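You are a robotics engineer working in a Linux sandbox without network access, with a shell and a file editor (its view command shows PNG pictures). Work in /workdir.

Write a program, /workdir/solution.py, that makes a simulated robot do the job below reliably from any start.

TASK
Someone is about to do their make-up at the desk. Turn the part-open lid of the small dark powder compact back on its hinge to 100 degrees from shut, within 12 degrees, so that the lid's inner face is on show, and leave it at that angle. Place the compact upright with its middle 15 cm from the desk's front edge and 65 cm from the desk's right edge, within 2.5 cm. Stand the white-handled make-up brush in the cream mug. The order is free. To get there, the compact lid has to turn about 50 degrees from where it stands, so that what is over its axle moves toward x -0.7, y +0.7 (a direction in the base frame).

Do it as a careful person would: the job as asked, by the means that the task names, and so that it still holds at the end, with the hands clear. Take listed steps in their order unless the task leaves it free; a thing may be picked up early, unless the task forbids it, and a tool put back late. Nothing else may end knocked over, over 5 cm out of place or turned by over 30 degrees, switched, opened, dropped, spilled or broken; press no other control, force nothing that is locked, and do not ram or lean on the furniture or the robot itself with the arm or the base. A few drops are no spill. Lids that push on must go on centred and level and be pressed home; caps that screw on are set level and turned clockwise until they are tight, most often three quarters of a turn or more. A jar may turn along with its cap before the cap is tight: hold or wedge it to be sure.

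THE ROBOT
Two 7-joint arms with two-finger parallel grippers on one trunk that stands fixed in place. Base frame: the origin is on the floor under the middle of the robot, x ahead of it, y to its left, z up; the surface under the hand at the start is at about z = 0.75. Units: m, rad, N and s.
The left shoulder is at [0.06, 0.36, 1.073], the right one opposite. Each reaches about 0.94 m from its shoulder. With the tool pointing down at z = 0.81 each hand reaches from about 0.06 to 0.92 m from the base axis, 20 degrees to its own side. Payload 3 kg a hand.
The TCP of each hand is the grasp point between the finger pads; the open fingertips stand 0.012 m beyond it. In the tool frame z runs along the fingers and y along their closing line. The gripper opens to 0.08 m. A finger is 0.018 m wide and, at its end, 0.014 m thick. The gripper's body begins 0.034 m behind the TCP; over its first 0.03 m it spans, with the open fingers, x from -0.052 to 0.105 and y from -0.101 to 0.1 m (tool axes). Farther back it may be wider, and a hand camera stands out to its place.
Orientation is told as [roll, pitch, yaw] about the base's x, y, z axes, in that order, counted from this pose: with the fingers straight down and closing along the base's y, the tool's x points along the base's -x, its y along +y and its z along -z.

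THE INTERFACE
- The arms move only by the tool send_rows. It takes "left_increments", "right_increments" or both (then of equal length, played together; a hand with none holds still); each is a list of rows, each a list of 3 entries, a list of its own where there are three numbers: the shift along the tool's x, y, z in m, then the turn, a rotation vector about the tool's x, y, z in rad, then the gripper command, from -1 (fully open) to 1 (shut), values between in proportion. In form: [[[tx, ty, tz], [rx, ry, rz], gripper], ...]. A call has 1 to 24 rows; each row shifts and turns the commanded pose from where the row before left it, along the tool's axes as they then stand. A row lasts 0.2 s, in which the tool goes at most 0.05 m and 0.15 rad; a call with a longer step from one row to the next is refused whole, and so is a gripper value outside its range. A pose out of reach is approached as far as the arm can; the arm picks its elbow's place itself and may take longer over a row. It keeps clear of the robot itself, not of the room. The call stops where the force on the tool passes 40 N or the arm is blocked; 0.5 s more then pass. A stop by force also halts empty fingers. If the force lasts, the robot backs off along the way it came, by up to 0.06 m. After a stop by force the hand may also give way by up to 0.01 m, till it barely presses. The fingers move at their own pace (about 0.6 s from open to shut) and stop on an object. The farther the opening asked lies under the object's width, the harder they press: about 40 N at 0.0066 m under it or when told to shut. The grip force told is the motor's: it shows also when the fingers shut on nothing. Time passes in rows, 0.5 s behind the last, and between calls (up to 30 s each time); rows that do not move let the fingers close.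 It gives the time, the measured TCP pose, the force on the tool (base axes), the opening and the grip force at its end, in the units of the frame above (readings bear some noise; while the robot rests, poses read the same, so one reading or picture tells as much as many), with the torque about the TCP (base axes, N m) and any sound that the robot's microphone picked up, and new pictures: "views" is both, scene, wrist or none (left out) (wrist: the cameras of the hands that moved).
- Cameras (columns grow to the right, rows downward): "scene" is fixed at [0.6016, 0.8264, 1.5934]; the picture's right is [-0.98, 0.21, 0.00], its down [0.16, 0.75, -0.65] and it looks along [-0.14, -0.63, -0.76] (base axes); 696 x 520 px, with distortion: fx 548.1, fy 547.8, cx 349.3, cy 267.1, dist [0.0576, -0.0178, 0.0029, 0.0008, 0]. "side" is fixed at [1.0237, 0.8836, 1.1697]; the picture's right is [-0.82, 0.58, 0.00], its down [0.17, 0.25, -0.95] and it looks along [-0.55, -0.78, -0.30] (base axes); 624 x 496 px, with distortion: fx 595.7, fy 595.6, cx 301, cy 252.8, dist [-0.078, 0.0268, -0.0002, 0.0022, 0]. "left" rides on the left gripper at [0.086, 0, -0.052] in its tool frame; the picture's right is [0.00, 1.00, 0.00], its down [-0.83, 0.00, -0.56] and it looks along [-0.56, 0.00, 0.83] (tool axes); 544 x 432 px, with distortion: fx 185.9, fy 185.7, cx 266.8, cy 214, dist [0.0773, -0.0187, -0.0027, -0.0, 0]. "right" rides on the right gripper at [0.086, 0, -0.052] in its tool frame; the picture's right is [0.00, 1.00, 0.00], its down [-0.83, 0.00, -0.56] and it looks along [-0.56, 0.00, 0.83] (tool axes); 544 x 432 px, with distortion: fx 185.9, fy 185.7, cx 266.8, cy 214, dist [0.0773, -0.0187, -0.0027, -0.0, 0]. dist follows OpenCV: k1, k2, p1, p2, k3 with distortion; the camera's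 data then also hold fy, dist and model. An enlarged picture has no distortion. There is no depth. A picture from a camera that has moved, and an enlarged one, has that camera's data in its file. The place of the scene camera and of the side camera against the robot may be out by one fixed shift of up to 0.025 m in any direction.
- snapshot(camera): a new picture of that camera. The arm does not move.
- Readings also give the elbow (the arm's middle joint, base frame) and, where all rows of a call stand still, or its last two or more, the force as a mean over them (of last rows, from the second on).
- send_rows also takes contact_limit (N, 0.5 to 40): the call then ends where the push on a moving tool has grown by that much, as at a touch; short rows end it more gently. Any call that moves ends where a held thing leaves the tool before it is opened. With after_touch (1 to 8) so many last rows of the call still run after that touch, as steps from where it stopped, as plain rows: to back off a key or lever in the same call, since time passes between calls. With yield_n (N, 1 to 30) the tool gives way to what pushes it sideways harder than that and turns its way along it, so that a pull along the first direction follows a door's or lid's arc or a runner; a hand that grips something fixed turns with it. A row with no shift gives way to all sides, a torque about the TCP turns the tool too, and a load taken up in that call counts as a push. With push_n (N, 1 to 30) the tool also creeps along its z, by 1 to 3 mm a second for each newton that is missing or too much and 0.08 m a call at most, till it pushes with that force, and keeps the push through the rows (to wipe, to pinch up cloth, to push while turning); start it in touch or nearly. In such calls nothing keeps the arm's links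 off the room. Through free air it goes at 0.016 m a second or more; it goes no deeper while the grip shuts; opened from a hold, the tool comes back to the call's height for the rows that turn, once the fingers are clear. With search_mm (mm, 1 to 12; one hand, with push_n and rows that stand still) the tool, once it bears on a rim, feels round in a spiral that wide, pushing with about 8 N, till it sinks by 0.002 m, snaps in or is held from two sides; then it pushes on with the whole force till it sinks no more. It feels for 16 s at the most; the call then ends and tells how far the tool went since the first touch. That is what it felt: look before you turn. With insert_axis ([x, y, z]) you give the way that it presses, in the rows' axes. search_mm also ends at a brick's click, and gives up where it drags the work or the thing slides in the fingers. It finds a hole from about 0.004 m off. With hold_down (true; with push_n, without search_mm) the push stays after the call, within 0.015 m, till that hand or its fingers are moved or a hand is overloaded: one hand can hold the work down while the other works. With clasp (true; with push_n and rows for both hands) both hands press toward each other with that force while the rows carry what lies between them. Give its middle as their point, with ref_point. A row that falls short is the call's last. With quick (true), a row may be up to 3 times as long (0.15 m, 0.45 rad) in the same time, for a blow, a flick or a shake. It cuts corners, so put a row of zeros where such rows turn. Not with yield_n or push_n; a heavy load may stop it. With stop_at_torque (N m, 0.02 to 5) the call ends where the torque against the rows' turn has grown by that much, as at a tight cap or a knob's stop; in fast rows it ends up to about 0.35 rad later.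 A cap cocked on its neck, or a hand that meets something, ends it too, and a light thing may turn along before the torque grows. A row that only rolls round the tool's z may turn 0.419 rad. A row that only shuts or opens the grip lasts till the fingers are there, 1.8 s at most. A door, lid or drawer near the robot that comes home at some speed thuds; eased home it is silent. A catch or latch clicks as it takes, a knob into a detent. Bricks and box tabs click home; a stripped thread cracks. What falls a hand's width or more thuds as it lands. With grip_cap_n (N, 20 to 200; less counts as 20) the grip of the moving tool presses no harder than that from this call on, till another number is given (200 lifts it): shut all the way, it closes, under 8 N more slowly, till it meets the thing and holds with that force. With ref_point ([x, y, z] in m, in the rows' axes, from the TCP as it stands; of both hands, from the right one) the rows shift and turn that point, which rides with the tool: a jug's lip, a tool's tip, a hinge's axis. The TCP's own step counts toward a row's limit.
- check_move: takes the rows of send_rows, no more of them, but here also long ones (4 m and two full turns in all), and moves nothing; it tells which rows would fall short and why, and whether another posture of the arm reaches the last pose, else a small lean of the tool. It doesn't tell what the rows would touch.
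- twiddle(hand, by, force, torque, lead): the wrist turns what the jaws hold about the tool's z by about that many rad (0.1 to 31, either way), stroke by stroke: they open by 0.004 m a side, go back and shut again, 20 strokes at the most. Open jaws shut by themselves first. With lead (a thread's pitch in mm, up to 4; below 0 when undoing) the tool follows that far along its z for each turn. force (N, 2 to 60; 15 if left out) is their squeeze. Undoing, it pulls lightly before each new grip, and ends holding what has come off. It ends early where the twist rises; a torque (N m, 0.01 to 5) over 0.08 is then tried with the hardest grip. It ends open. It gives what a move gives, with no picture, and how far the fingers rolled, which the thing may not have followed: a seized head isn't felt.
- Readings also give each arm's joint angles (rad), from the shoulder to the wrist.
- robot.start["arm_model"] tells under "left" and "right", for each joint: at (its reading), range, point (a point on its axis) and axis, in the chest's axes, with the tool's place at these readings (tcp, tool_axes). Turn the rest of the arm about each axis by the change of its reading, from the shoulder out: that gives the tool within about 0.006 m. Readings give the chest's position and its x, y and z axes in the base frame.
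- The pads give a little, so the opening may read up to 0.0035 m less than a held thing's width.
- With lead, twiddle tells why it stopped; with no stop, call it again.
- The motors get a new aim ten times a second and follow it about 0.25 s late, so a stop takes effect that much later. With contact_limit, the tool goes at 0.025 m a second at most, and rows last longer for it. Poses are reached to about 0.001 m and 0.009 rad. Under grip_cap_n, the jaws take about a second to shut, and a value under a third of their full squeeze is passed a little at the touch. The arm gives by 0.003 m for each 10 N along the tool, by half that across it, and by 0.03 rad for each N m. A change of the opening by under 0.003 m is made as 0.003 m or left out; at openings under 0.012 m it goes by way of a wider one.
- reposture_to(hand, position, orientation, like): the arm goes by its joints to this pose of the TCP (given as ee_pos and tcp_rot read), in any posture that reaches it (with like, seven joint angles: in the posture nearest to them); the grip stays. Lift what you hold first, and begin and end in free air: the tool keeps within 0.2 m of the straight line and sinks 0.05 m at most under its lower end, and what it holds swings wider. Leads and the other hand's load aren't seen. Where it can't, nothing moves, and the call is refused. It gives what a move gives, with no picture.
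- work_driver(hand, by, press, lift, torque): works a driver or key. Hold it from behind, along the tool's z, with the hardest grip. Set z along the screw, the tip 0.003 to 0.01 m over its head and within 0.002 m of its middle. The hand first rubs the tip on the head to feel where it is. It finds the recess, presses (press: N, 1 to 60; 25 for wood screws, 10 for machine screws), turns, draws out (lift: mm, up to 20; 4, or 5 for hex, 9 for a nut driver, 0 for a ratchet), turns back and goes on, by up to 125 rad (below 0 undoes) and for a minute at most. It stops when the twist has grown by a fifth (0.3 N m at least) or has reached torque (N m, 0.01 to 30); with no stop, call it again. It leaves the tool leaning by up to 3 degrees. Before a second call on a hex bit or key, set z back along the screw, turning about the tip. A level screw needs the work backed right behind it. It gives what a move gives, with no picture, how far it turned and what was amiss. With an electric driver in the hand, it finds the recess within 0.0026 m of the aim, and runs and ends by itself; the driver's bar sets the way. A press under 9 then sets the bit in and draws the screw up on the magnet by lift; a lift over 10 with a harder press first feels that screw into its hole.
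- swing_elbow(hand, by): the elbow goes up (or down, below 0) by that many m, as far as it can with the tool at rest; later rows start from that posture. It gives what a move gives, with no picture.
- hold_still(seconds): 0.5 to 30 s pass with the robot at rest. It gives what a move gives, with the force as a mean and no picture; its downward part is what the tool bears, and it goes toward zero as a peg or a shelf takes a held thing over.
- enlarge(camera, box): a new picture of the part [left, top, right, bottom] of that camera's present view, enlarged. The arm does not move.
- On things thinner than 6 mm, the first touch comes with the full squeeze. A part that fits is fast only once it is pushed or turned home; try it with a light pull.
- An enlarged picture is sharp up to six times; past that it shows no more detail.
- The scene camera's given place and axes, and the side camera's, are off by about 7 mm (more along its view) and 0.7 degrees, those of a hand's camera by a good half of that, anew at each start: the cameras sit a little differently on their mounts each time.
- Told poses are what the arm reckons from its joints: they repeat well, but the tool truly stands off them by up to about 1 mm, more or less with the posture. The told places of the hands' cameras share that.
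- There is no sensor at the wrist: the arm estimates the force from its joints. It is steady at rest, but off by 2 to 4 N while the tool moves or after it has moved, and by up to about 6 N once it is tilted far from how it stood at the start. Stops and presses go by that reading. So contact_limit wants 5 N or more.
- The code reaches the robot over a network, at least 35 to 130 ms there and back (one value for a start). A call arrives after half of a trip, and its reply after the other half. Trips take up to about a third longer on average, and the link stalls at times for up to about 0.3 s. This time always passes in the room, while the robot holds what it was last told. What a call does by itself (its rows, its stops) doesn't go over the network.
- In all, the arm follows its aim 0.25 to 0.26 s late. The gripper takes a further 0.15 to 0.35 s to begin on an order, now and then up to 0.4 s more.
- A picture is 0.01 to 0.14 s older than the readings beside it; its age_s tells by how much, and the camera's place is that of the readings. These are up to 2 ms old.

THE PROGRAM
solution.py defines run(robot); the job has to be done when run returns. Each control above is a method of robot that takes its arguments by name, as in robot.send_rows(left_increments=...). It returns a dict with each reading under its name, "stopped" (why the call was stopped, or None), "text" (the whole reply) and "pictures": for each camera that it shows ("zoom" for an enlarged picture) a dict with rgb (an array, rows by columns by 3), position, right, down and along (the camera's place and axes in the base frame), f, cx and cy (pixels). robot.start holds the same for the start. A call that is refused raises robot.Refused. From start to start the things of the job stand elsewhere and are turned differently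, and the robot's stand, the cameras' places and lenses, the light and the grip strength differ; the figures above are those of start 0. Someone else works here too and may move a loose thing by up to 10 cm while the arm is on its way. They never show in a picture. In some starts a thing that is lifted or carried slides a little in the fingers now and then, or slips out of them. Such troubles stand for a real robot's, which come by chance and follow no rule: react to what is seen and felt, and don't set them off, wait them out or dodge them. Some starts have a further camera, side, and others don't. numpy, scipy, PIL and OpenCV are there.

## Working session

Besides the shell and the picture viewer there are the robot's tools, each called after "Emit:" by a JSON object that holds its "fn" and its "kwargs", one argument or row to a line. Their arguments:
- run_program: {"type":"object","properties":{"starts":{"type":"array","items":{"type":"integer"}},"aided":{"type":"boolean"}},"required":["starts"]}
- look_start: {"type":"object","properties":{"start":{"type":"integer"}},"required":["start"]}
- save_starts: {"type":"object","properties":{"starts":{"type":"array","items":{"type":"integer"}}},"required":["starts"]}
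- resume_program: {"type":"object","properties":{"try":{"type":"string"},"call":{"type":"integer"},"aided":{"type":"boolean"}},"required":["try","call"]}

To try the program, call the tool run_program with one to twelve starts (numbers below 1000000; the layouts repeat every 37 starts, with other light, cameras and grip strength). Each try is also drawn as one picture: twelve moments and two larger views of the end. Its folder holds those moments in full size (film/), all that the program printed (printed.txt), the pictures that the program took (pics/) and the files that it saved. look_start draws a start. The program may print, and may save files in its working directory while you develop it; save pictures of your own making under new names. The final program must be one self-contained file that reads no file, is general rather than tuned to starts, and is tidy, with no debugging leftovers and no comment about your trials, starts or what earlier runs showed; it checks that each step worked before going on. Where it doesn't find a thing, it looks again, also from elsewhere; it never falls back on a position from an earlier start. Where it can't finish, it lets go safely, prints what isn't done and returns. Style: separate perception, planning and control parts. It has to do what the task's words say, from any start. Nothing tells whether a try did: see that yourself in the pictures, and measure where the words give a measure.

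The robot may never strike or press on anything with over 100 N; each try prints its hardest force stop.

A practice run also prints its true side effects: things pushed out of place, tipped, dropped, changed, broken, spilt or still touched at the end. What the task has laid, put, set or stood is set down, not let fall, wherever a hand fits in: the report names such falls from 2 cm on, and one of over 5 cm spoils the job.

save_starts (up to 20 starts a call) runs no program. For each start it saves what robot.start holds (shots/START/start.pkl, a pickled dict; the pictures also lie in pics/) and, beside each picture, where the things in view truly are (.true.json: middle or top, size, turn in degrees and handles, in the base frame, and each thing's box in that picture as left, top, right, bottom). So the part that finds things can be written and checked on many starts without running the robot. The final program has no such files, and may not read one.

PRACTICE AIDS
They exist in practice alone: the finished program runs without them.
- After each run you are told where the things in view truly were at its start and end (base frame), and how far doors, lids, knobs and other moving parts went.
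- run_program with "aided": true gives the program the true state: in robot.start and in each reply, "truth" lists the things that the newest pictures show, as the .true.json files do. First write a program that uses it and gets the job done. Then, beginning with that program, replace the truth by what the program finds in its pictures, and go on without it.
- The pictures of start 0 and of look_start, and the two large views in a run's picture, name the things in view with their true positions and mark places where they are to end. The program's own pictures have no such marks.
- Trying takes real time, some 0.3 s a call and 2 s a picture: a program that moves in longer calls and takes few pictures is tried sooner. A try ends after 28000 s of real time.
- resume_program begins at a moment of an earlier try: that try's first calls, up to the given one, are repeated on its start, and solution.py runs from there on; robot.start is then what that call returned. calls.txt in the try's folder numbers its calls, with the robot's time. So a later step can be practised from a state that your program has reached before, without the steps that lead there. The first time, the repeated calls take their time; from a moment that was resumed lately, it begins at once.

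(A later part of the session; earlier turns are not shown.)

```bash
        if brush:
            spots.sort(key=lambda spot: np.linalg.norm((spot - brush.at(HEAD_MIDDLE))[:2]) < 0.04)
        compact = found.compact or self.pick_out(find_compact, [before.compact.middle] * bool(before.compact) + spots, 0.11)
        return World(desk, compact, mug, brush)

    def pick_out(self, find, places, radius):
        """The first thing that `find` makes out in enlarged views of these places."""
        for place in places:
            arms = sorted(self.arms.values(), key=lambda arm: np.linalg.norm(arm.pose.point - place))
            for arm in arms:
                near = np.linalg.norm(arm.pose.point - place) < 0.65
                view = near and arm.camera.close_view(place, radius)
                thing = view and find(view, place)
                if thing:
                    return thing
        return None

    def doubt(self, name):
        """A thing was not seen where it should be. The step ends, unless it was found there again since."""
        thing, earlier = getattr(self.world, name), self.missed.get(name)
        self.missed[name] = thing
        if earlier is None or not alike(thing, earlier, 0.008):
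            raise Trouble(f"the {name} is not where it was")

    def measure(self, arm, name):
        """Takes the exact place of a thing from close above."""
        thing = getattr(self.world, name)
        view = arm.camera.close_view(thing.middle, 0.075 if name == "compact" else 0.12)
        seen = view and track(view, thing).accepted(0.75 if name == "compact" else 0.55)
        if seen and alike(seen, thing, 0.016):
            self.note(**{name: seen})
        else:
            self.doubt(name)

    def confirm(self, view, name, distance):
        """Makes sure that a thing is still in its place, if the view shows enough of that place."""
        thing = getattr(self.world, name)
        if thing and view.covers(thing.middle):
            fit = track(view, thing)
            if fit.in_view > 0.45 and not (fit.match > 0.42 and alike(fit.thing, thing, distance)):
                self.doubt(name)

    def look_round(self, arm, name=None):
        """Checks the thing that the hand is going for, and the mug if that is near enough to be in the way."""
        view, mug = arm.camera.wide_view(), self.world.mug
        if name:
            self.confirm(view, name, 0.005 if name == "compact" else 0.007)
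        if mug and np.linalg.norm((mug.foot - arm.pose.point)[:2]) < 0.25:
            self.confirm(view, "mug", 0.014)

    def mug_has_moved(self, watcher):
        """Looks at the mug from the side, and notes its new place if it has one."""
        mug = self.world.mug
        view = watcher.camera.close_view(mug.middle, 0.17)
        seen = view and track(view, mug, 0.12).accepted(0.5, 0.35)
        if not seen:
            self.doubt("mug")
        elif not alike(seen, mug, 0.016):
            self.note(mug=seen)
        return self.world.mug is not mug

    # ---- grasping --------------------------------------------------------------------

    def reach_for(self, name, planner, destination):
        """Brings the open fingers round a thing, looking at it on the way; gives the arm and its plan."""
        plan = next(iter(planner(self.world, self.chains)), None)
        if plan is None:
            raise NoWay(f"there is no grasp on the {name}")
        arm, target = self.arms[plan.side], getattr(self.world, name).middle
        self.travel(self.other(arm), watch_pose(self.other(arm).side, destination, [target]))
        self.start_on(plan_look(self.world, self.chains, arm.side, target, plan.poses[1].axes[:, 0]))
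        self.measure(arm, name)
        self.look_round(arm)
        arm.open(plan.gap)
        plan = self.start_on(planner(self.world, {arm.side: arm.chain}))
        arm.open(plan.gap)
        self.look_round(arm, name)
        try:
            if all(arm.feel(plan.poses[1], BUMP_N) > 0.003 for _ in range(2)):
                raise Trouble(f"the hand met something on its way to the {name}")
            if name == "compact":
                self.confirm(arm.camera.wide_view(), name, 0.005)
        except Trouble:
            arm.move(plan.poses[0], 0.015)
            raise
        return arm, plan

    def take(self, arm, plan, force, widths):
        arm.close(force)
        gap = arm.gap
        if not widths[0] < gap < widths[1]:
            self.let_go(arm, plan.gap, plan.poses[0])
            raise Trouble(f"the fingers closed to {gap * 1000:.0f} mm")

    def let_go(self, arm, gap, retreat=None):
        arm.open(gap)
        arm.wait(0.5)
        arm.move(retreat or arm.pose.backed(APPROACH), 0.015)

    def set_down(self, arm, pose, beyond=0.002):
        """Lowers what the hand holds until it touches; tells how far above the pose that was."""
        for _ in range(2):
            arm.feel(pose.shifted(-beyond * UP), TOUCH_N)
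            if arm.pose.point[2] < pose.point[2] + 0.004 or not arm.holds:
                break
        return arm.pose.point[2] - pose.point[2]

    # ---- the compact -----------------------------------------------------------------

    def turn_lid(self):
        arm, plan = self.reach_for("compact", plan_lid, self.world.compact.middle)
        self.take(arm, plan, GENTLE_GRIP_N, ON_COMPACT)
        compact = self.world.compact
        arc = [plan.poses[1].turned(compact.hinge, turn(compact.hinge_axis, angle))
               for angle in np.linspace(0, LID_GOAL - compact.lid, 16)[1:]]
        try:
            if not arm.follow(arc):
                raise Trouble("the lid did not turn all the way")
            self.note(compact=replace(compact, lid=LID_GOAL))
        finally:
            self.let_go(arm, plan.gap)

    def move_compact(self, planner, force):
        goal = self.world.desk.goal
        arm, plan = self.reach_for("compact", planner, goal)
        self.take(arm, plan, force, ON_COMPACT if plan.gap == OPEN_GAP else ON_LID_FACES)
        _, _, lifted, over, down, _ = plan.poses
        try:
            if not arm.follow(through([arm.pose, lifted, over], 0.015, 0.08)[1:]):
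                raise Trouble("the compact did not get to its place")
            self.note(compact=replace(self.world.compact, x=goal[0], y=goal[1]))
        finally:
            height = arm.pose.point[2] - down.point[2]
            if arm.holds and height > 0.003:
                self.set_down(arm, arm.pose.shifted(-height * UP))
            self.let_go(arm, plan.gap)

    def carry_compact(self):
        self.move_compact(plan_carry, FIRM_GRIP_N)

    def draw_compact(self):
        self.move_compact(plan_draw, GENTLE_GRIP_N)

    # ---- the brush -------------------------------------------------------------------

    def lift_brush(self, planner, destination, widths):
        """Picks the brush up; gives the arm, how the brush lies in its tool frame, and the way to put it back."""
        arm, plan = self.reach_for("brush", planner, destination)
        self.take(arm, plan, FIRM_GRIP_N, widths)
        held = as_held(arm.pose, self.world.brush)
        arm.follow(blend(arm.pose, plan.poses[2], 0.015))
        return arm, held, replace(plan, poses=plan.poses[::-1])

    def require_hold(self, arm):
        if not arm.holds:
            raise Trouble("the brush slipped out of the fingers")

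    def lay_brush(self, arm, held, way_back):
        """Lays the held brush on a free place of the desk, or else where it came from."""
        self.require_hold(arm)
        plan = self.start_on(plan_brush_lay(self.world, self.chains, arm.side, held) + [way_back], brush_points(held))
        arm.move(plan.poses[1].shifted(0.02 * UP), 0.02)
        self.set_down(arm, plan.poses[1].shifted(0.002 * UP))
        self.let_go(arm, plan.gap, plan.poses[2])

    def shift_brush(self):
        self.lay_brush(*self.lift_brush(plan_brush_shift, self.world.desk.goal, ON_BRUSH))

    def lower_into_mug(self, arm, held):
        """Sets the handle's tip on the mug's floor, while the other hand's camera checks where the mug is."""
        watcher = self.other(arm)
        for _ in range(3):
            self.require_hold(arm)
            plan = self.start_on(plan_insertion(self.world, self.chains, arm.side, held), brush_points(held))
            over, down, _ = plan.poses
            post = watch_pose(watcher.side, self.world.mug.middle)
            if not watcher.is_at(post):
                self.try_travel(watcher, post, high=True)
            if self.mug_has_moved(watcher):
                continue
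            short = self.set_down(arm, down, 0.008)
            self.require_hold(arm)
            if self.mug_has_moved(watcher):
                arm.move(over, 0.015)
            elif short > 0.012:
                raise Trouble("the brush met something over the mug's floor")
            else:
                return
        raise Trouble("the mug does not stay in its place")

    def stand_brush(self):
        arm, held, way_back = self.lift_brush(plan_brush_pick, self.world.mug.middle, ON_FERRULE)
        try:
            self.lower_into_mug(arm, held)
        except Trouble as trouble:
            self.require_hold(arm)
            arm.move(raised(arm.pose, TRAVEL_Z), 0.015)
            self.lay_brush(arm, held, way_back)
            raise Trouble(str(trouble)) from trouble
        self.let_go(arm, BRUSH_GAP)
        brush = find_standing_brush(arm.camera.wide_view(), self.world.mug)
        self.note(brush=brush or Brush.standing(self.world.mug, np.arctan2(*(arm.pose.axes @ held.axis)[1::-1])))

    # ---- the whole job ---------------------------------------------------------------

    def open_steps(self):
        """The steps that are still to do, the preferred one first."""
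        world, steps = self.world, []
        if world.brush and world.mug and not world.brush.stands:
            steps += [self.stand_brush, self.shift_brush]
        if world.compact:
            lid_set = abs(world.compact.lid - LID_GOAL) < LID_AIM
            if not lid_set:
                steps.append(self.turn_lid)
            if np.linalg.norm(world.compact.foot - world.desk.goal) > PLACE_AIM:
                steps += [self.carry_compact] * int(lid_set) + [self.draw_compact]
        return steps

    def attempt(self, steps):
        """Does the first step for which there is a way; tells whether there was one."""
        for step in steps:
            try:
                step()
                print(f"{step.__name__}: done")
                return True
            except Trouble as trouble:
                print(f"{step.__name__}: {trouble}")
                self.free_hands()
                if not isinstance(trouble, NoWay):
                    return True
        return False

    def free_hands(self):
        """Whatever a hand still holds is lowered until it rests, and let go."""
        for arm in self.arms.values():
            if arm.holds:
                self.set_down(arm, arm.pose.shifted((DESK_Z + 0.014 - arm.pose.point[2]) * UP))
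                self.let_go(arm, OPEN_GAP)

    def work(self):
        self.survey()
        for _ in range(ROUNDS):
            steps = self.open_steps()
            if not steps:
                return
            tried = self.attempt(steps)
            self.survey()
            if not tried:
                return

    def shortfalls(self):
        """What isn't done, by the latest look at the desk."""
        world = self.world
        lines = [f"the {name} was not found" for name in world.missing]
        if world.brush and not world.brush.stands:
            lines.append("the brush is not in the mug")
        if world.compact:
            distance = np.linalg.norm(world.compact.foot - world.desk.goal)
            if abs(world.compact.lid - LID_GOAL) > LID_LIMIT:
                lines.append(f"the lid stands at {np.degrees(world.compact.lid):.0f} degrees")
            if distance > PLACE_LIMIT:
                lines.append(f"the compact is {distance * 100:.1f} cm from its place")
        return lines


def run(robot):
    job = Job(robot)
    try:
        job.work()
    except Trouble as trouble:
        print(f"Stopped: {trouble}")
    shortfalls = job.shortfalls()
    print("Not done: " + "; ".join(shortfalls) if shortfalls else "The job is done.")
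EOF
python3 - <<'EOF'
p='/workdir/src/0_common.py'; s=open(p).read()
s=s.replace('''    brush: Brush = None
''','''    brush: Brush = None

    @property
    def missing(self):
        return [name for name, thing in vars(self).items() if thing is None]
''')
open(p,'w').write(s)
p='/workdir/src/3_control.py'; s=open(p).read()
s=s.replace('''        spots = sorted(dark_spots(views, desk), key=lambda spot: bool(mug) and mug_hides(mug, spot))
        brush = brush or self.pick_out(lambda view, head: find_lying_brush(view, head, mug), spots, 0.16)
        if brush:
            spots.sort(key=lambda spot: np.linalg.norm((spot - brush.at(HEAD_MIDDLE))[:2]) < 0.04)
        compact = found.compact or self.pick_out(find_compact, [before.compact.middle] * bool(before.compact) + spots, 0.11)
''','''        spots = others_first(dark_spots(views, desk), mug and mug.foot)
        brush = brush or self.pick_out(lambda view, head: find_lying_brush(view, head, mug), spots, 0.16)
        compact = (found.compact or before.compact and self.pick_out(find_compact, [before.compact.middle], 0.11)
                   or self.pick_out(find_compact, others_first(spots, brush and brush.at(HEAD_MIDDLE)), 0.11))
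''')
open(p,'w').write(s)
p='/workdir/src/1_perception.py'; s=open(p).read()
s=s.replace('''# ---- making a thing out''','''def others_first(spots, taken):
    """The spots, with those last that a thing at `taken` accounts for."""
    return sorted(spots, key=lambda spot: taken is not None and np.linalg.norm((spot - taken)[:2]) < 0.05)


# ---- making a thing out''')
open(p,'w').write(s)
EOF
cat > trace.py <<'EOF'


# ---------------- practice only ----------------
import time as _t
_N=open('notes.txt','w'); TR={}; _CL=[0,0]
def _w(*a): print(f'[{_CL[1]} {_CL[0]:.0f}s]',*a,file=_N,flush=True)
_print=print
def print(*a,**k):
    _print(*a,**k)
    if 'file' not in k: _w('>>',*a)
_call=Link.call
def _brief(t): return (tuple(t['centre']),t.get('yaw'),t.get('tilt'),t.get('now'))
def call(self,control,**a):
    _CL[1]+=1
    r=_call(self,control,**a); _CL[0]=self.readings['clock']
    if r.get('stopped'): _w('stopped:',r['stopped'][:110])
    if control=='check_move' and 'every row' not in r['text']: _w('check:',r['text'][:200].replace('\n',' | '))
    if r.get('pictures'):
        for t in r.get('truth',[]):
            n=t['name']
            if n in('powder compact','compact lid','mug','makeup brush') and (n not in TR or _brief(t)!=_brief(TR[n])): _w('truth',n,_brief(t))
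            TR[n]=t
    return r
Link.call=call
def _d(t):
    if isinstance(t,Compact): return f'compact {t.x:.4f} {t.y:.4f} yaw {np.degrees(wrap(t.heading+np.pi/2)):.1f} lid {np.degrees(t.lid):.1f}'
    if isinstance(t,Mug): return f'mug {t.x:.4f} {t.y:.4f} {t.handle and round(np.degrees(wrap(t.handle)))}'
    if isinstance(t,Brush): return f'brush {t.at(0.0865).round(4)} {np.degrees(t.heading):.1f} stands {t.stands}'
    return str(np.round(t,4))
_acc=Fit.accepted
def acc(self,m,v=0.6):
    r=_acc(self,m,v); _w('fit',_d(self.thing),f'match {self.match:.2f} view {self.in_view:.2f}','ok' if r is not None else 'NO'); return r
Fit.accepted=acc
_track=track
def track(view,thing,radius=0.012):
    f=_track(view,thing,radius); _w('track',_d(f.thing),f'match {f.match:.2f} view {f.in_view:.2f} off {1000*np.linalg.norm(f.thing.middle-thing.middle):.1f}'); return f
_sd=Job.set_down
def sd(self,arm,*a):
    r=_sd(self,arm,*a); _w(f'set_down {r*1000:.1f} gap {arm.gap}'); return r
Job.set_down=sd
_fd=find_desk
def find_desk(v):
    d=_fd(v); _w('desk',d and d.goal.round(4)); return d
EOF
./build.sh trace.py && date
```

```text
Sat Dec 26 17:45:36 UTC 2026
```

Emit:
{"fn": "run_program", "kwargs": {
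  "starts": [15,16],
  "aided": true
}}

```text
start 15: the program ran to its end; ended at 170 s after 107 calls; force stops 0; side effects: none; picture: runs/013_start15/film.png
truly, at the start (base frame, m): compact lid middle [0.778, -0.112, 0.791], turned to 49.9 degrees (shut 0.0, open 115.0); powder compact middle [0.79, -0.105, 0.757], turned 117.0 degrees; desk front top [0.67, -0.07, 0.75], turned -90.0 degrees; makeup brush middle [0.743, 0.095, 0.766], turned -157.0 degrees; mug middle [0.604, 0.347, 0.797], turned -102.0 degrees; bedside cabinet middle [1.198, -0.868, 0.25], turned -90.0 degrees
truly, at the end (base frame, m): compact lid middle [0.652, -0.076, 0.795], turned to 99.6 degrees (shut 0.0, open 115.0); powder compact middle [0.687, -0.057, 0.757], turned 117.0 degrees; desk front top [0.67, -0.07, 0.75], turned -90.0 degrees; makeup brush middle [0.62, 0.37, 0.834], turned 29.0 degrees; mug middle [0.604, 0.347, 0.797], turned -102.0 degrees; bedside cabinet middle [1.198, -0.868, 0.25], turned -90.0 degrees; pocket tissue pack middle [0.918, 0.352, 0.761], turned 10.0 degrees; right desk drawer middle [0.74, -0.353, 0.649], slid to 0.0 (shut 0.0, open 0.35); left desk drawer middle [0.74, 0.296, 0.649], slid to 0.0 (shut 0.0, open 0.35); tissue middle [0.958, 0.179, 0.754], its own corners [[0.91, 0.279, 0.75], [0.879, 0.093, 0.754], [0.938, 0.162, 0.761], [1.047, 0.254, 0.751]], 85% lying open
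truly, parts that move: compact lid turns from 0 (shut) to 115 (open) degrees: 49.9 at the start, 49.8 to 100.2 on the way, 99.6 at the end; right desk drawer slides from 0 (shut) to 350 (open) mm: 0 at the start, 0 to 0 on the way, 0 at the end; left desk drawer slides from 0 (shut) to 350 (open) mm: 0 at the start, 0 to 0 on the way, 0 at the end
stand_brush: done
turn_lid: done
carry_compact: there is no grasp on the compact
draw_compact: done
The job is done.

start 16: the program ran to its end; ended at 285 s after 208 calls; force stops 1, the hardest at 40 N; side effects: none; picture: runs/013_start16/film.png
truly, at the start (base frame, m): compact lid middle [0.677, -0.328, 0.791], turned to 49.9 degrees (shut 0.0, open 115.0); powder compact middle [0.691, -0.331, 0.757], turned 78.0 degrees; desk front top [0.62, -0.12, 0.75], turned -90.0 degrees; makeup brush middle [0.612, -0.026, 0.766], turned -1.0 degrees; mug middle [0.677, 0.301, 0.797], turned 128.0 degrees; bedside cabinet middle [1.148, -0.918, 0.25], turned -90.0 degrees
truly, at the end (base frame, m): compact lid middle [0.651, -0.322, 0.794], turned to 100.3 degrees (shut 0.0, open 115.0); powder compact middle [0.691, -0.33, 0.757], turned 78.0 degrees; desk front top [0.62, -0.12, 0.75], turned -90.0 degrees; makeup brush middle [0.7, 0.291, 0.834], turned 11.0 degrees; mug middle [0.677, 0.301, 0.797], turned 128.0 degrees; bedside cabinet middle [1.148, -0.918, 0.25], turned -90.0 degrees; pocket tissue pack middle [0.868, 0.302, 0.761], turned 10.0 degrees; left desk drawer middle [0.69, 0.246, 0.649], slid to 0.0 (shut 0.0, open 0.35); sponge middle [0.58, 0.59, 0.766]
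truly, parts that move: compact lid turns from 0 (shut) to 115 (open) degrees: 49.9 at the start, 49.8 to 100.3 on the way, 100.3 at the end; left desk drawer slides from 0 (shut) to 350 (open) mm: 0 at the start, 0 to 0 on the way, 0 at the end; right desk drawer slides from 0 (shut) to 350 (open) mm: 0 at the start, 0 to 0 on the way, 0 at the end; hand soap pump slides from 0 (shut) to 13 (open) mm: -0 at the start, -0 to -0 on the way, -0 at the end; sprayer button slides from 0 (shut) to 4 (open) mm: -0 at the start, -0 to -0 on the way, -0 at the end
stand_brush: done
turn_lid: done
turn_lid: there is no grasp on the compact
draw_compact: the compact is not where it was
turn_lid: there is no grasp on the compact
draw_compact: the hand met something on its way to the compact
turn_lid: there is no grasp on the compact
draw_compact: the hand met something on its way to the compact
turn_lid: there is no grasp on the compact
draw_compact: the hand met something on its way to the compact
turn_lid: there is no grasp on the compact
draw_compact: the hand met something on its way to the compact
turn_lid: there is no grasp on the compact
draw_compact: the hand met something on its way to the compact
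turn_lid: there is no grasp on the compact
draw_compact: there is no grasp on the compact
Not done: the lid stands at -22 degrees; the compact is 23.3 cm from its place
```

```bash
cd /workdir && ls && wc -l src/* && cat build.sh && cat trace.py && cat runs/013_start16/notes.txt | head -120
```

```text
__pycache__
aid.py
build.sh
data.py
dev.py
e1.py
e2.py
e3.py
e4.py
e5.py
e6.py
kit.py
lg.py
mk.sh
mont.py
o2.txt
pics
runs
shots
solution.py
src
start0
t1.py
t2.py
t3.py
t4.py
tabul.py
tcal.py
tp.py
tplan.py
trace.py
v
  219 src/0_common.py
  420 src/1_perception.py
  437 src/2_planning.py
  497 src/3_control.py
 1573 total
#!/bin/bash
cd /workdir; cat src/0_common.py src/1_perception.py src/2_planning.py src/3_control.py "$@" > solution.py; python3 -m py_compile solution.py


# ---------------- practice only ----------------
import time as _t
_N=open('notes.txt','w'); TR={}; _CL=[0,0]
def _w(*a): print(f'[{_CL[1]} {_CL[0]:.0f}s]',*a,file=_N,flush=True)
_print=print
def print(*a,**k):
    _print(*a,**k)
    if 'file' not in k: _w('>>',*a)
_call=Link.call
def _brief(t): return (tuple(t['centre']),t.get('yaw'),t.get('tilt'),t.get('now'))
def call(self,control,**a):
    _CL[1]+=1
    r=_call(self,control,**a); _CL[0]=self.readings['clock']
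    if r.get('stopped'): _w('stopped:',r['stopped'][:110])
    if control=='check_move' and 'every row' not in r['text']: _w('check:',r['text'][:200].replace('\n',' | '))
    if r.get('pictures'):
        for t in r.get('truth',[]):
            n=t['name']
            if n in('powder compact','compact lid','mug','makeup brush') and (n not in TR or _brief(t)!=_brief(TR[n])): _w('truth',n,_brief(t))
            TR[n]=t
    return r
Link.call=call
def _d(t):
    if isinstance(t,Compact): return f'compact {t.x:.4f} {t.y:.4f} yaw {np.degrees(wrap(t.heading+np.pi/2)):.1f} lid {np.degrees(t.lid):.1f}'
    if isinstance(t,Mug): return f'mug {t.x:.4f} {t.y:.4f} {t.handle and round(np.degrees(wrap(t.handle)))}'
    if isinstance(t,Brush): return f'brush {t.at(0.0865).round(4)} {np.degrees(t.heading):.1f} stands {t.stands}'
    return str(np.round(t,4))
_acc=Fit.accepted
def acc(self,m,v=0.6):
    r=_acc(self,m,v); _w('fit',_d(self.thing),f'match {self.match:.2f} view {self.in_view:.2f}','ok' if r is not None else 'NO'); return r
Fit.accepted=acc
_track=track
def track(view,thing,radius=0.012):
    f=_track(view,thing,radius); _w('track',_d(f.thing),f'match {f.match:.2f} view {f.in_view:.2f} off {1000*np.linalg.norm(f.thing.middle-thing.middle):.1f}'); return f
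_sd=Job.set_down
def sd(self,arm,*a):
    r=_sd(self,arm,*a); _w(f'set_down {r*1000:.1f} gap {arm.gap}'); return r
Job.set_down=sd
_fd=find_desk
def find_desk(v):
    d=_fd(v); _w('desk',d and d.goal.round(4)); return d
[5 4s] truth compact lid ((0.677, -0.328, 0.791), None, None, 49.9)
[5 4s] truth powder compact ((0.691, -0.331, 0.757), 78.0, 0, None)
[5 4s] truth makeup brush ((0.612, -0.026, 0.766), -1.0, 0, None)
[5 4s] truth mug ((0.677, 0.301, 0.797), 128.0, 0, None)
[5 4s] fit [ 0.0061 -0.0001  0.0041] match 0.99 view 1.00 ok
[6 4s] fit [-0.0013 -0.0024  0.0015] match 0.98 view 1.00 ok
[6 4s] desk [ 0.6383 -0.1024  0.75  ]
[7 4s] fit mug 0.6905 0.2899 None match 0.90 view 1.00 ok
[8 4s] fit brush [0.6664 0.2852 0.8427] -164.8 stands True match 0.55 view 1.00 NO
[9 4s] fit brush [ 0.7198 -0.2872  0.76  ] -132.2 stands False match 0.21 view 1.00 NO
[10 4s] fit brush [ 0.6195 -0.0245  0.76  ] -0.9 stands False match 0.81 view 1.00 ok
[11 4s] fit compact 0.6898 -0.3308 yaw 78.3 lid 44.3 match 0.97 view 1.00 ok
[18 26s] track brush [ 0.6135 -0.0257  0.76  ] 1.7 stands False match 0.68 view 1.00 off 6.0
[18 26s] fit brush [ 0.6135 -0.0257  0.76  ] 1.7 stands False match 0.68 view 1.00 ok
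[23 30s] track brush [ 0.6142 -0.0266  0.76  ] 1.6 stands False match 0.60 view 1.00 off 1.1
[32 44s] truth makeup brush ((0.694, 0.291, 0.953), 15.0, 74, None)
[32 44s] track mug 0.6900 0.2897 None match 0.92 view 1.00 off 0.5
[32 44s] fit mug 0.6900 0.2897 None match 0.92 view 1.00 ok
[33 50s] stopped: stopped in row 24 (left hand): the force on the tool changed by as much as was asked; the commanded pose now l
[33 50s] set_down 1.2 gap 0.0192
[34 50s] truth makeup brush ((0.695, 0.292, 0.843), 14.0, 73, None)
[34 50s] track mug 0.6897 0.2896 None match 0.95 view 0.59 off 0.9
[34 50s] fit mug 0.6897 0.2896 None match 0.95 view 0.59 ok
[38 54s] truth makeup brush ((0.7, 0.291, 0.834), 11.0, 56, None)
[38 54s] fit brush [0.703  0.2935 0.8305] 9.1 stands True match 0.76 view 1.00 ok
[38 54s] >> stand_brush: done
[48 71s] fit mug 0.6904 0.2900 None match 0.85 view 1.00 ok
[49 71s] fit brush [0.7028 0.2955 0.8315] 9.3 stands True match 0.79 view 1.00 ok
[50 71s] fit compact 0.6900 -0.3307 yaw 78.3 lid 45.4 match 0.99 view 1.00 ok
[57 89s] track compact 0.6914 -0.3294 yaw 78.3 lid 50.1 match 1.00 view 1.00 off 2.0
[57 89s] fit compact 0.6914 -0.3294 yaw 78.3 lid 50.1 match 1.00 view 1.00 ok
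[61 91s] track compact 0.6909 -0.3298 yaw 78.3 lid 49.5 match 1.00 view 1.00 off 0.7
[63 94s] track compact 0.6906 -0.3302 yaw 78.5 lid 50.9 match 0.94 view 1.00 off 1.1
[69 105s] >> turn_lid: done
[76 118s] truth compact lid ((0.651, -0.322, 0.794), None, None, 100.3)
[76 118s] truth powder compact ((0.691, -0.33, 0.757), 78.0, 0, None)
[78 118s] fit mug 0.6904 0.2901 None match 0.86 view 1.00 ok
[79 118s] fit brush [0.7061 0.2963 0.826 ] 10.9 stands True match 0.78 view 1.00 ok
[80 118s] fit compact 0.6894 -0.3301 yaw -101.9 lid -22.4 match 0.95 view 1.00 ok
[80 118s] >> turn_lid: there is no grasp on the compact
[85 130s] track compact 0.6892 -0.3303 yaw -102.0 lid -24.4 match 0.81 view 1.00 off 0.2
[85 130s] fit compact 0.6892 -0.3303 yaw -102.0 lid -24.4 match 0.81 view 1.00 ok
[89 132s] track compact 0.6921 -0.3213 yaw -102.2 lid -17.6 match 0.34 view 1.00 off 9.4
[89 132s] >> draw_compact: the compact is not where it was
[96 141s] fit mug 0.6905 0.2897 None match 0.87 view 1.00 ok
[97 141s] fit brush [0.7063 0.296  0.8247] 11.0 stands True match 0.80 view 1.00 ok
[98 141s] fit compact 0.6890 -0.3303 yaw -101.9 lid -23.1 match 0.94 view 1.00 ok
[98 141s] >> turn_lid: there is no grasp on the compact
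[103 153s] track compact 0.6894 -0.3303 yaw -101.8 lid -27.2 match 0.76 view 1.00 off 0.4
[103 153s] fit compact 0.6894 -0.3303 yaw -101.8 lid -27.2 match 0.76 view 1.00 ok
[107 155s] track compact 0.6924 -0.3212 yaw -103.1 lid -17.6 match 0.31 view 1.00 off 9.5
[108 158s] stopped: stopped in row 12 (right hand): the force on the tool changed by as much as was asked; the commanded pose now 
[109 159s] stopped: stopped in row 3 (right hand): the force on the tool changed by as much as was asked; the commanded pose now l
[110 161s] >> draw_compact: the hand met something on its way to the compact
[117 169s] fit mug 0.6903 0.2898 None match 0.87 view 1.00 ok
[118 169s] fit brush [0.7061 0.2961 0.8248] 11.0 stands True match 0.78 view 1.00 ok
[119 169s] fit compact 0.6892 -0.3299 yaw -101.7 lid -23.0 match 0.94 view 1.00 ok
[119 169s] >> turn_lid: there is no grasp on the compact
[124 180s] track compact 0.6892 -0.3302 yaw -101.6 lid -25.6 match 0.81 view 1.00 off 0.3
[124 180s] fit compact 0.6892 -0.3302 yaw -101.6 lid -25.6 match 0.81 view 1.00 ok
[128 183s] track compact 0.6920 -0.3214 yaw -101.9 lid -17.6 match 0.32 view 1.00 off 9.2
[129 186s] stopped: stopped in row 13 (right hand): the force on the tool changed by as much as was asked; the commanded pose now 
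[130 187s] stopped: stopped in row 3 (right hand): the force on the tool changed by as much as was asked; the commanded pose now l
[131 188s] >> draw_compact: the hand met something on its way to the compact
[138 197s] fit mug 0.6903 0.2898 None match 0.85 view 1.00 ok
[139 197s] fit brush [0.7061 0.2958 0.8251] 11.1 stands True match 0.79 view 1.00 ok
[140 197s] fit compact 0.6890 -0.3302 yaw -101.8 lid -22.7 match 0.94 view 1.00 ok
[140 197s] >> turn_lid: there is no grasp on the compact
[145 209s] track compact 0.6893 -0.3303 yaw -101.6 lid -27.5 match 0.76 view 1.00 off 0.4
[145 209s] fit compact 0.6893 -0.3303 yaw -101.6 lid -27.5 match 0.76 view 1.00 ok
[149 211s] track compact 0.6917 -0.3209 yaw -102.6 lid -17.3 match 0.35 view 1.00 off 9.7
[150 214s] stopped: stopped in row 13 (right hand): the force on the tool changed by as much as was asked; the commanded pose now 
[151 215s] stopped: stopped in row 3 (right hand): the force on the tool changed by as much as was asked; the commanded pose now l
[152 217s] >> draw_compact: the hand met something on its way to the compact
[159 225s] fit mug 0.6904 0.2900 None match 0.86 view 1.00 ok
[160 225s] fit brush [0.706  0.2961 0.8251] 10.9 stands True match 0.80 view 1.00 ok
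[161 225s] fit compact 0.6889 -0.3301 yaw -101.9 lid -21.9 match 0.94 view 1.00 ok
[161 225s] >> turn_lid: there is no grasp on the compact
[166 236s] track compact 0.6893 -0.3303 yaw -101.8 lid -28.0 match 0.75 view 1.00 off 0.4
[166 236s] fit compact 0.6893 -0.3303 yaw -101.8 lid -28.0 match 0.75 view 1.00 NO
[170 238s] track compact 0.6918 -0.3217 yaw -102.6 lid -17.9 match 0.27 view 1.00 off 8.9
[171 241s] stopped: stopped in row 13 (right hand): the force on the tool passed its limit at 40 N (the readings are from after th
[172 242s] stopped: stopped in row 3 (right hand): the force on the tool changed by as much as was asked; the commanded pose now l
[173 244s] >> draw_compact: the hand met something on its way to the compact
[180 252s] fit mug 0.6903 0.2899 None match 0.86 view 1.00 ok
[181 252s] fit brush [0.706  0.296  0.8258] 11.0 stands True match 0.79 view 1.00 ok
[182 252s] fit compact 0.6893 -0.3302 yaw -101.9 lid -22.1 match 0.94 view 1.00 ok
[182 252s] >> turn_lid: there is no grasp on the compact
[187 264s] track compact 0.6893 -0.3303 yaw -101.6 lid -26.5 match 0.77 view 1.00 off 0.1
[187 264s] fit compact 0.6893 -0.3303 yaw -101.6 lid -26.5 match 0.77 view 1.00 ok
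[191 266s] track compact 0.6921 -0.3213 yaw -102.6 lid -17.6 match 0.34 view 1.00 off 9.4
[192 269s] stopped: stopped in row 13 (right hand): the force on the tool changed by as much as was asked; the commanded pose now 
[193 270s] stopped: stopped in row 2 (right hand): the force on the tool changed by as much as was asked; the commanded pose now l
[194 272s] >> draw_compact: the hand met something on its way to the compact
[201 280s] fit mug 0.6905 0.2897 None match 0.87 view 1.00 ok
[202 280s] fit brush [0.7053 0.2957 0.8275] 10.6 stands True match 0.78 view 1.00 ok
[203 280s] fit compact 0.6895 -0.3305 yaw 79.2 lid -78.7 match 0.97 view 1.00 ok
[203 280s] >> turn_lid: there is no grasp on the compact
[203 280s] >> draw_compact: there is no grasp on the compact
[206 280s] fit mug 0.6905 0.2898 None match 0.86 view 1.00 ok
[207 280s] fit brush [0.7061 0.296  0.8259] 10.9 stands True match 0.78 view 1.00 ok
[208 280s] fit compact 0.6889 -0.3302 yaw -101.7 lid -21.8 match 0.94 view 1.00 ok
[208 280s] >> Not done: the lid stands at -22 degrees; the compact is 23.3 cm from its place
```

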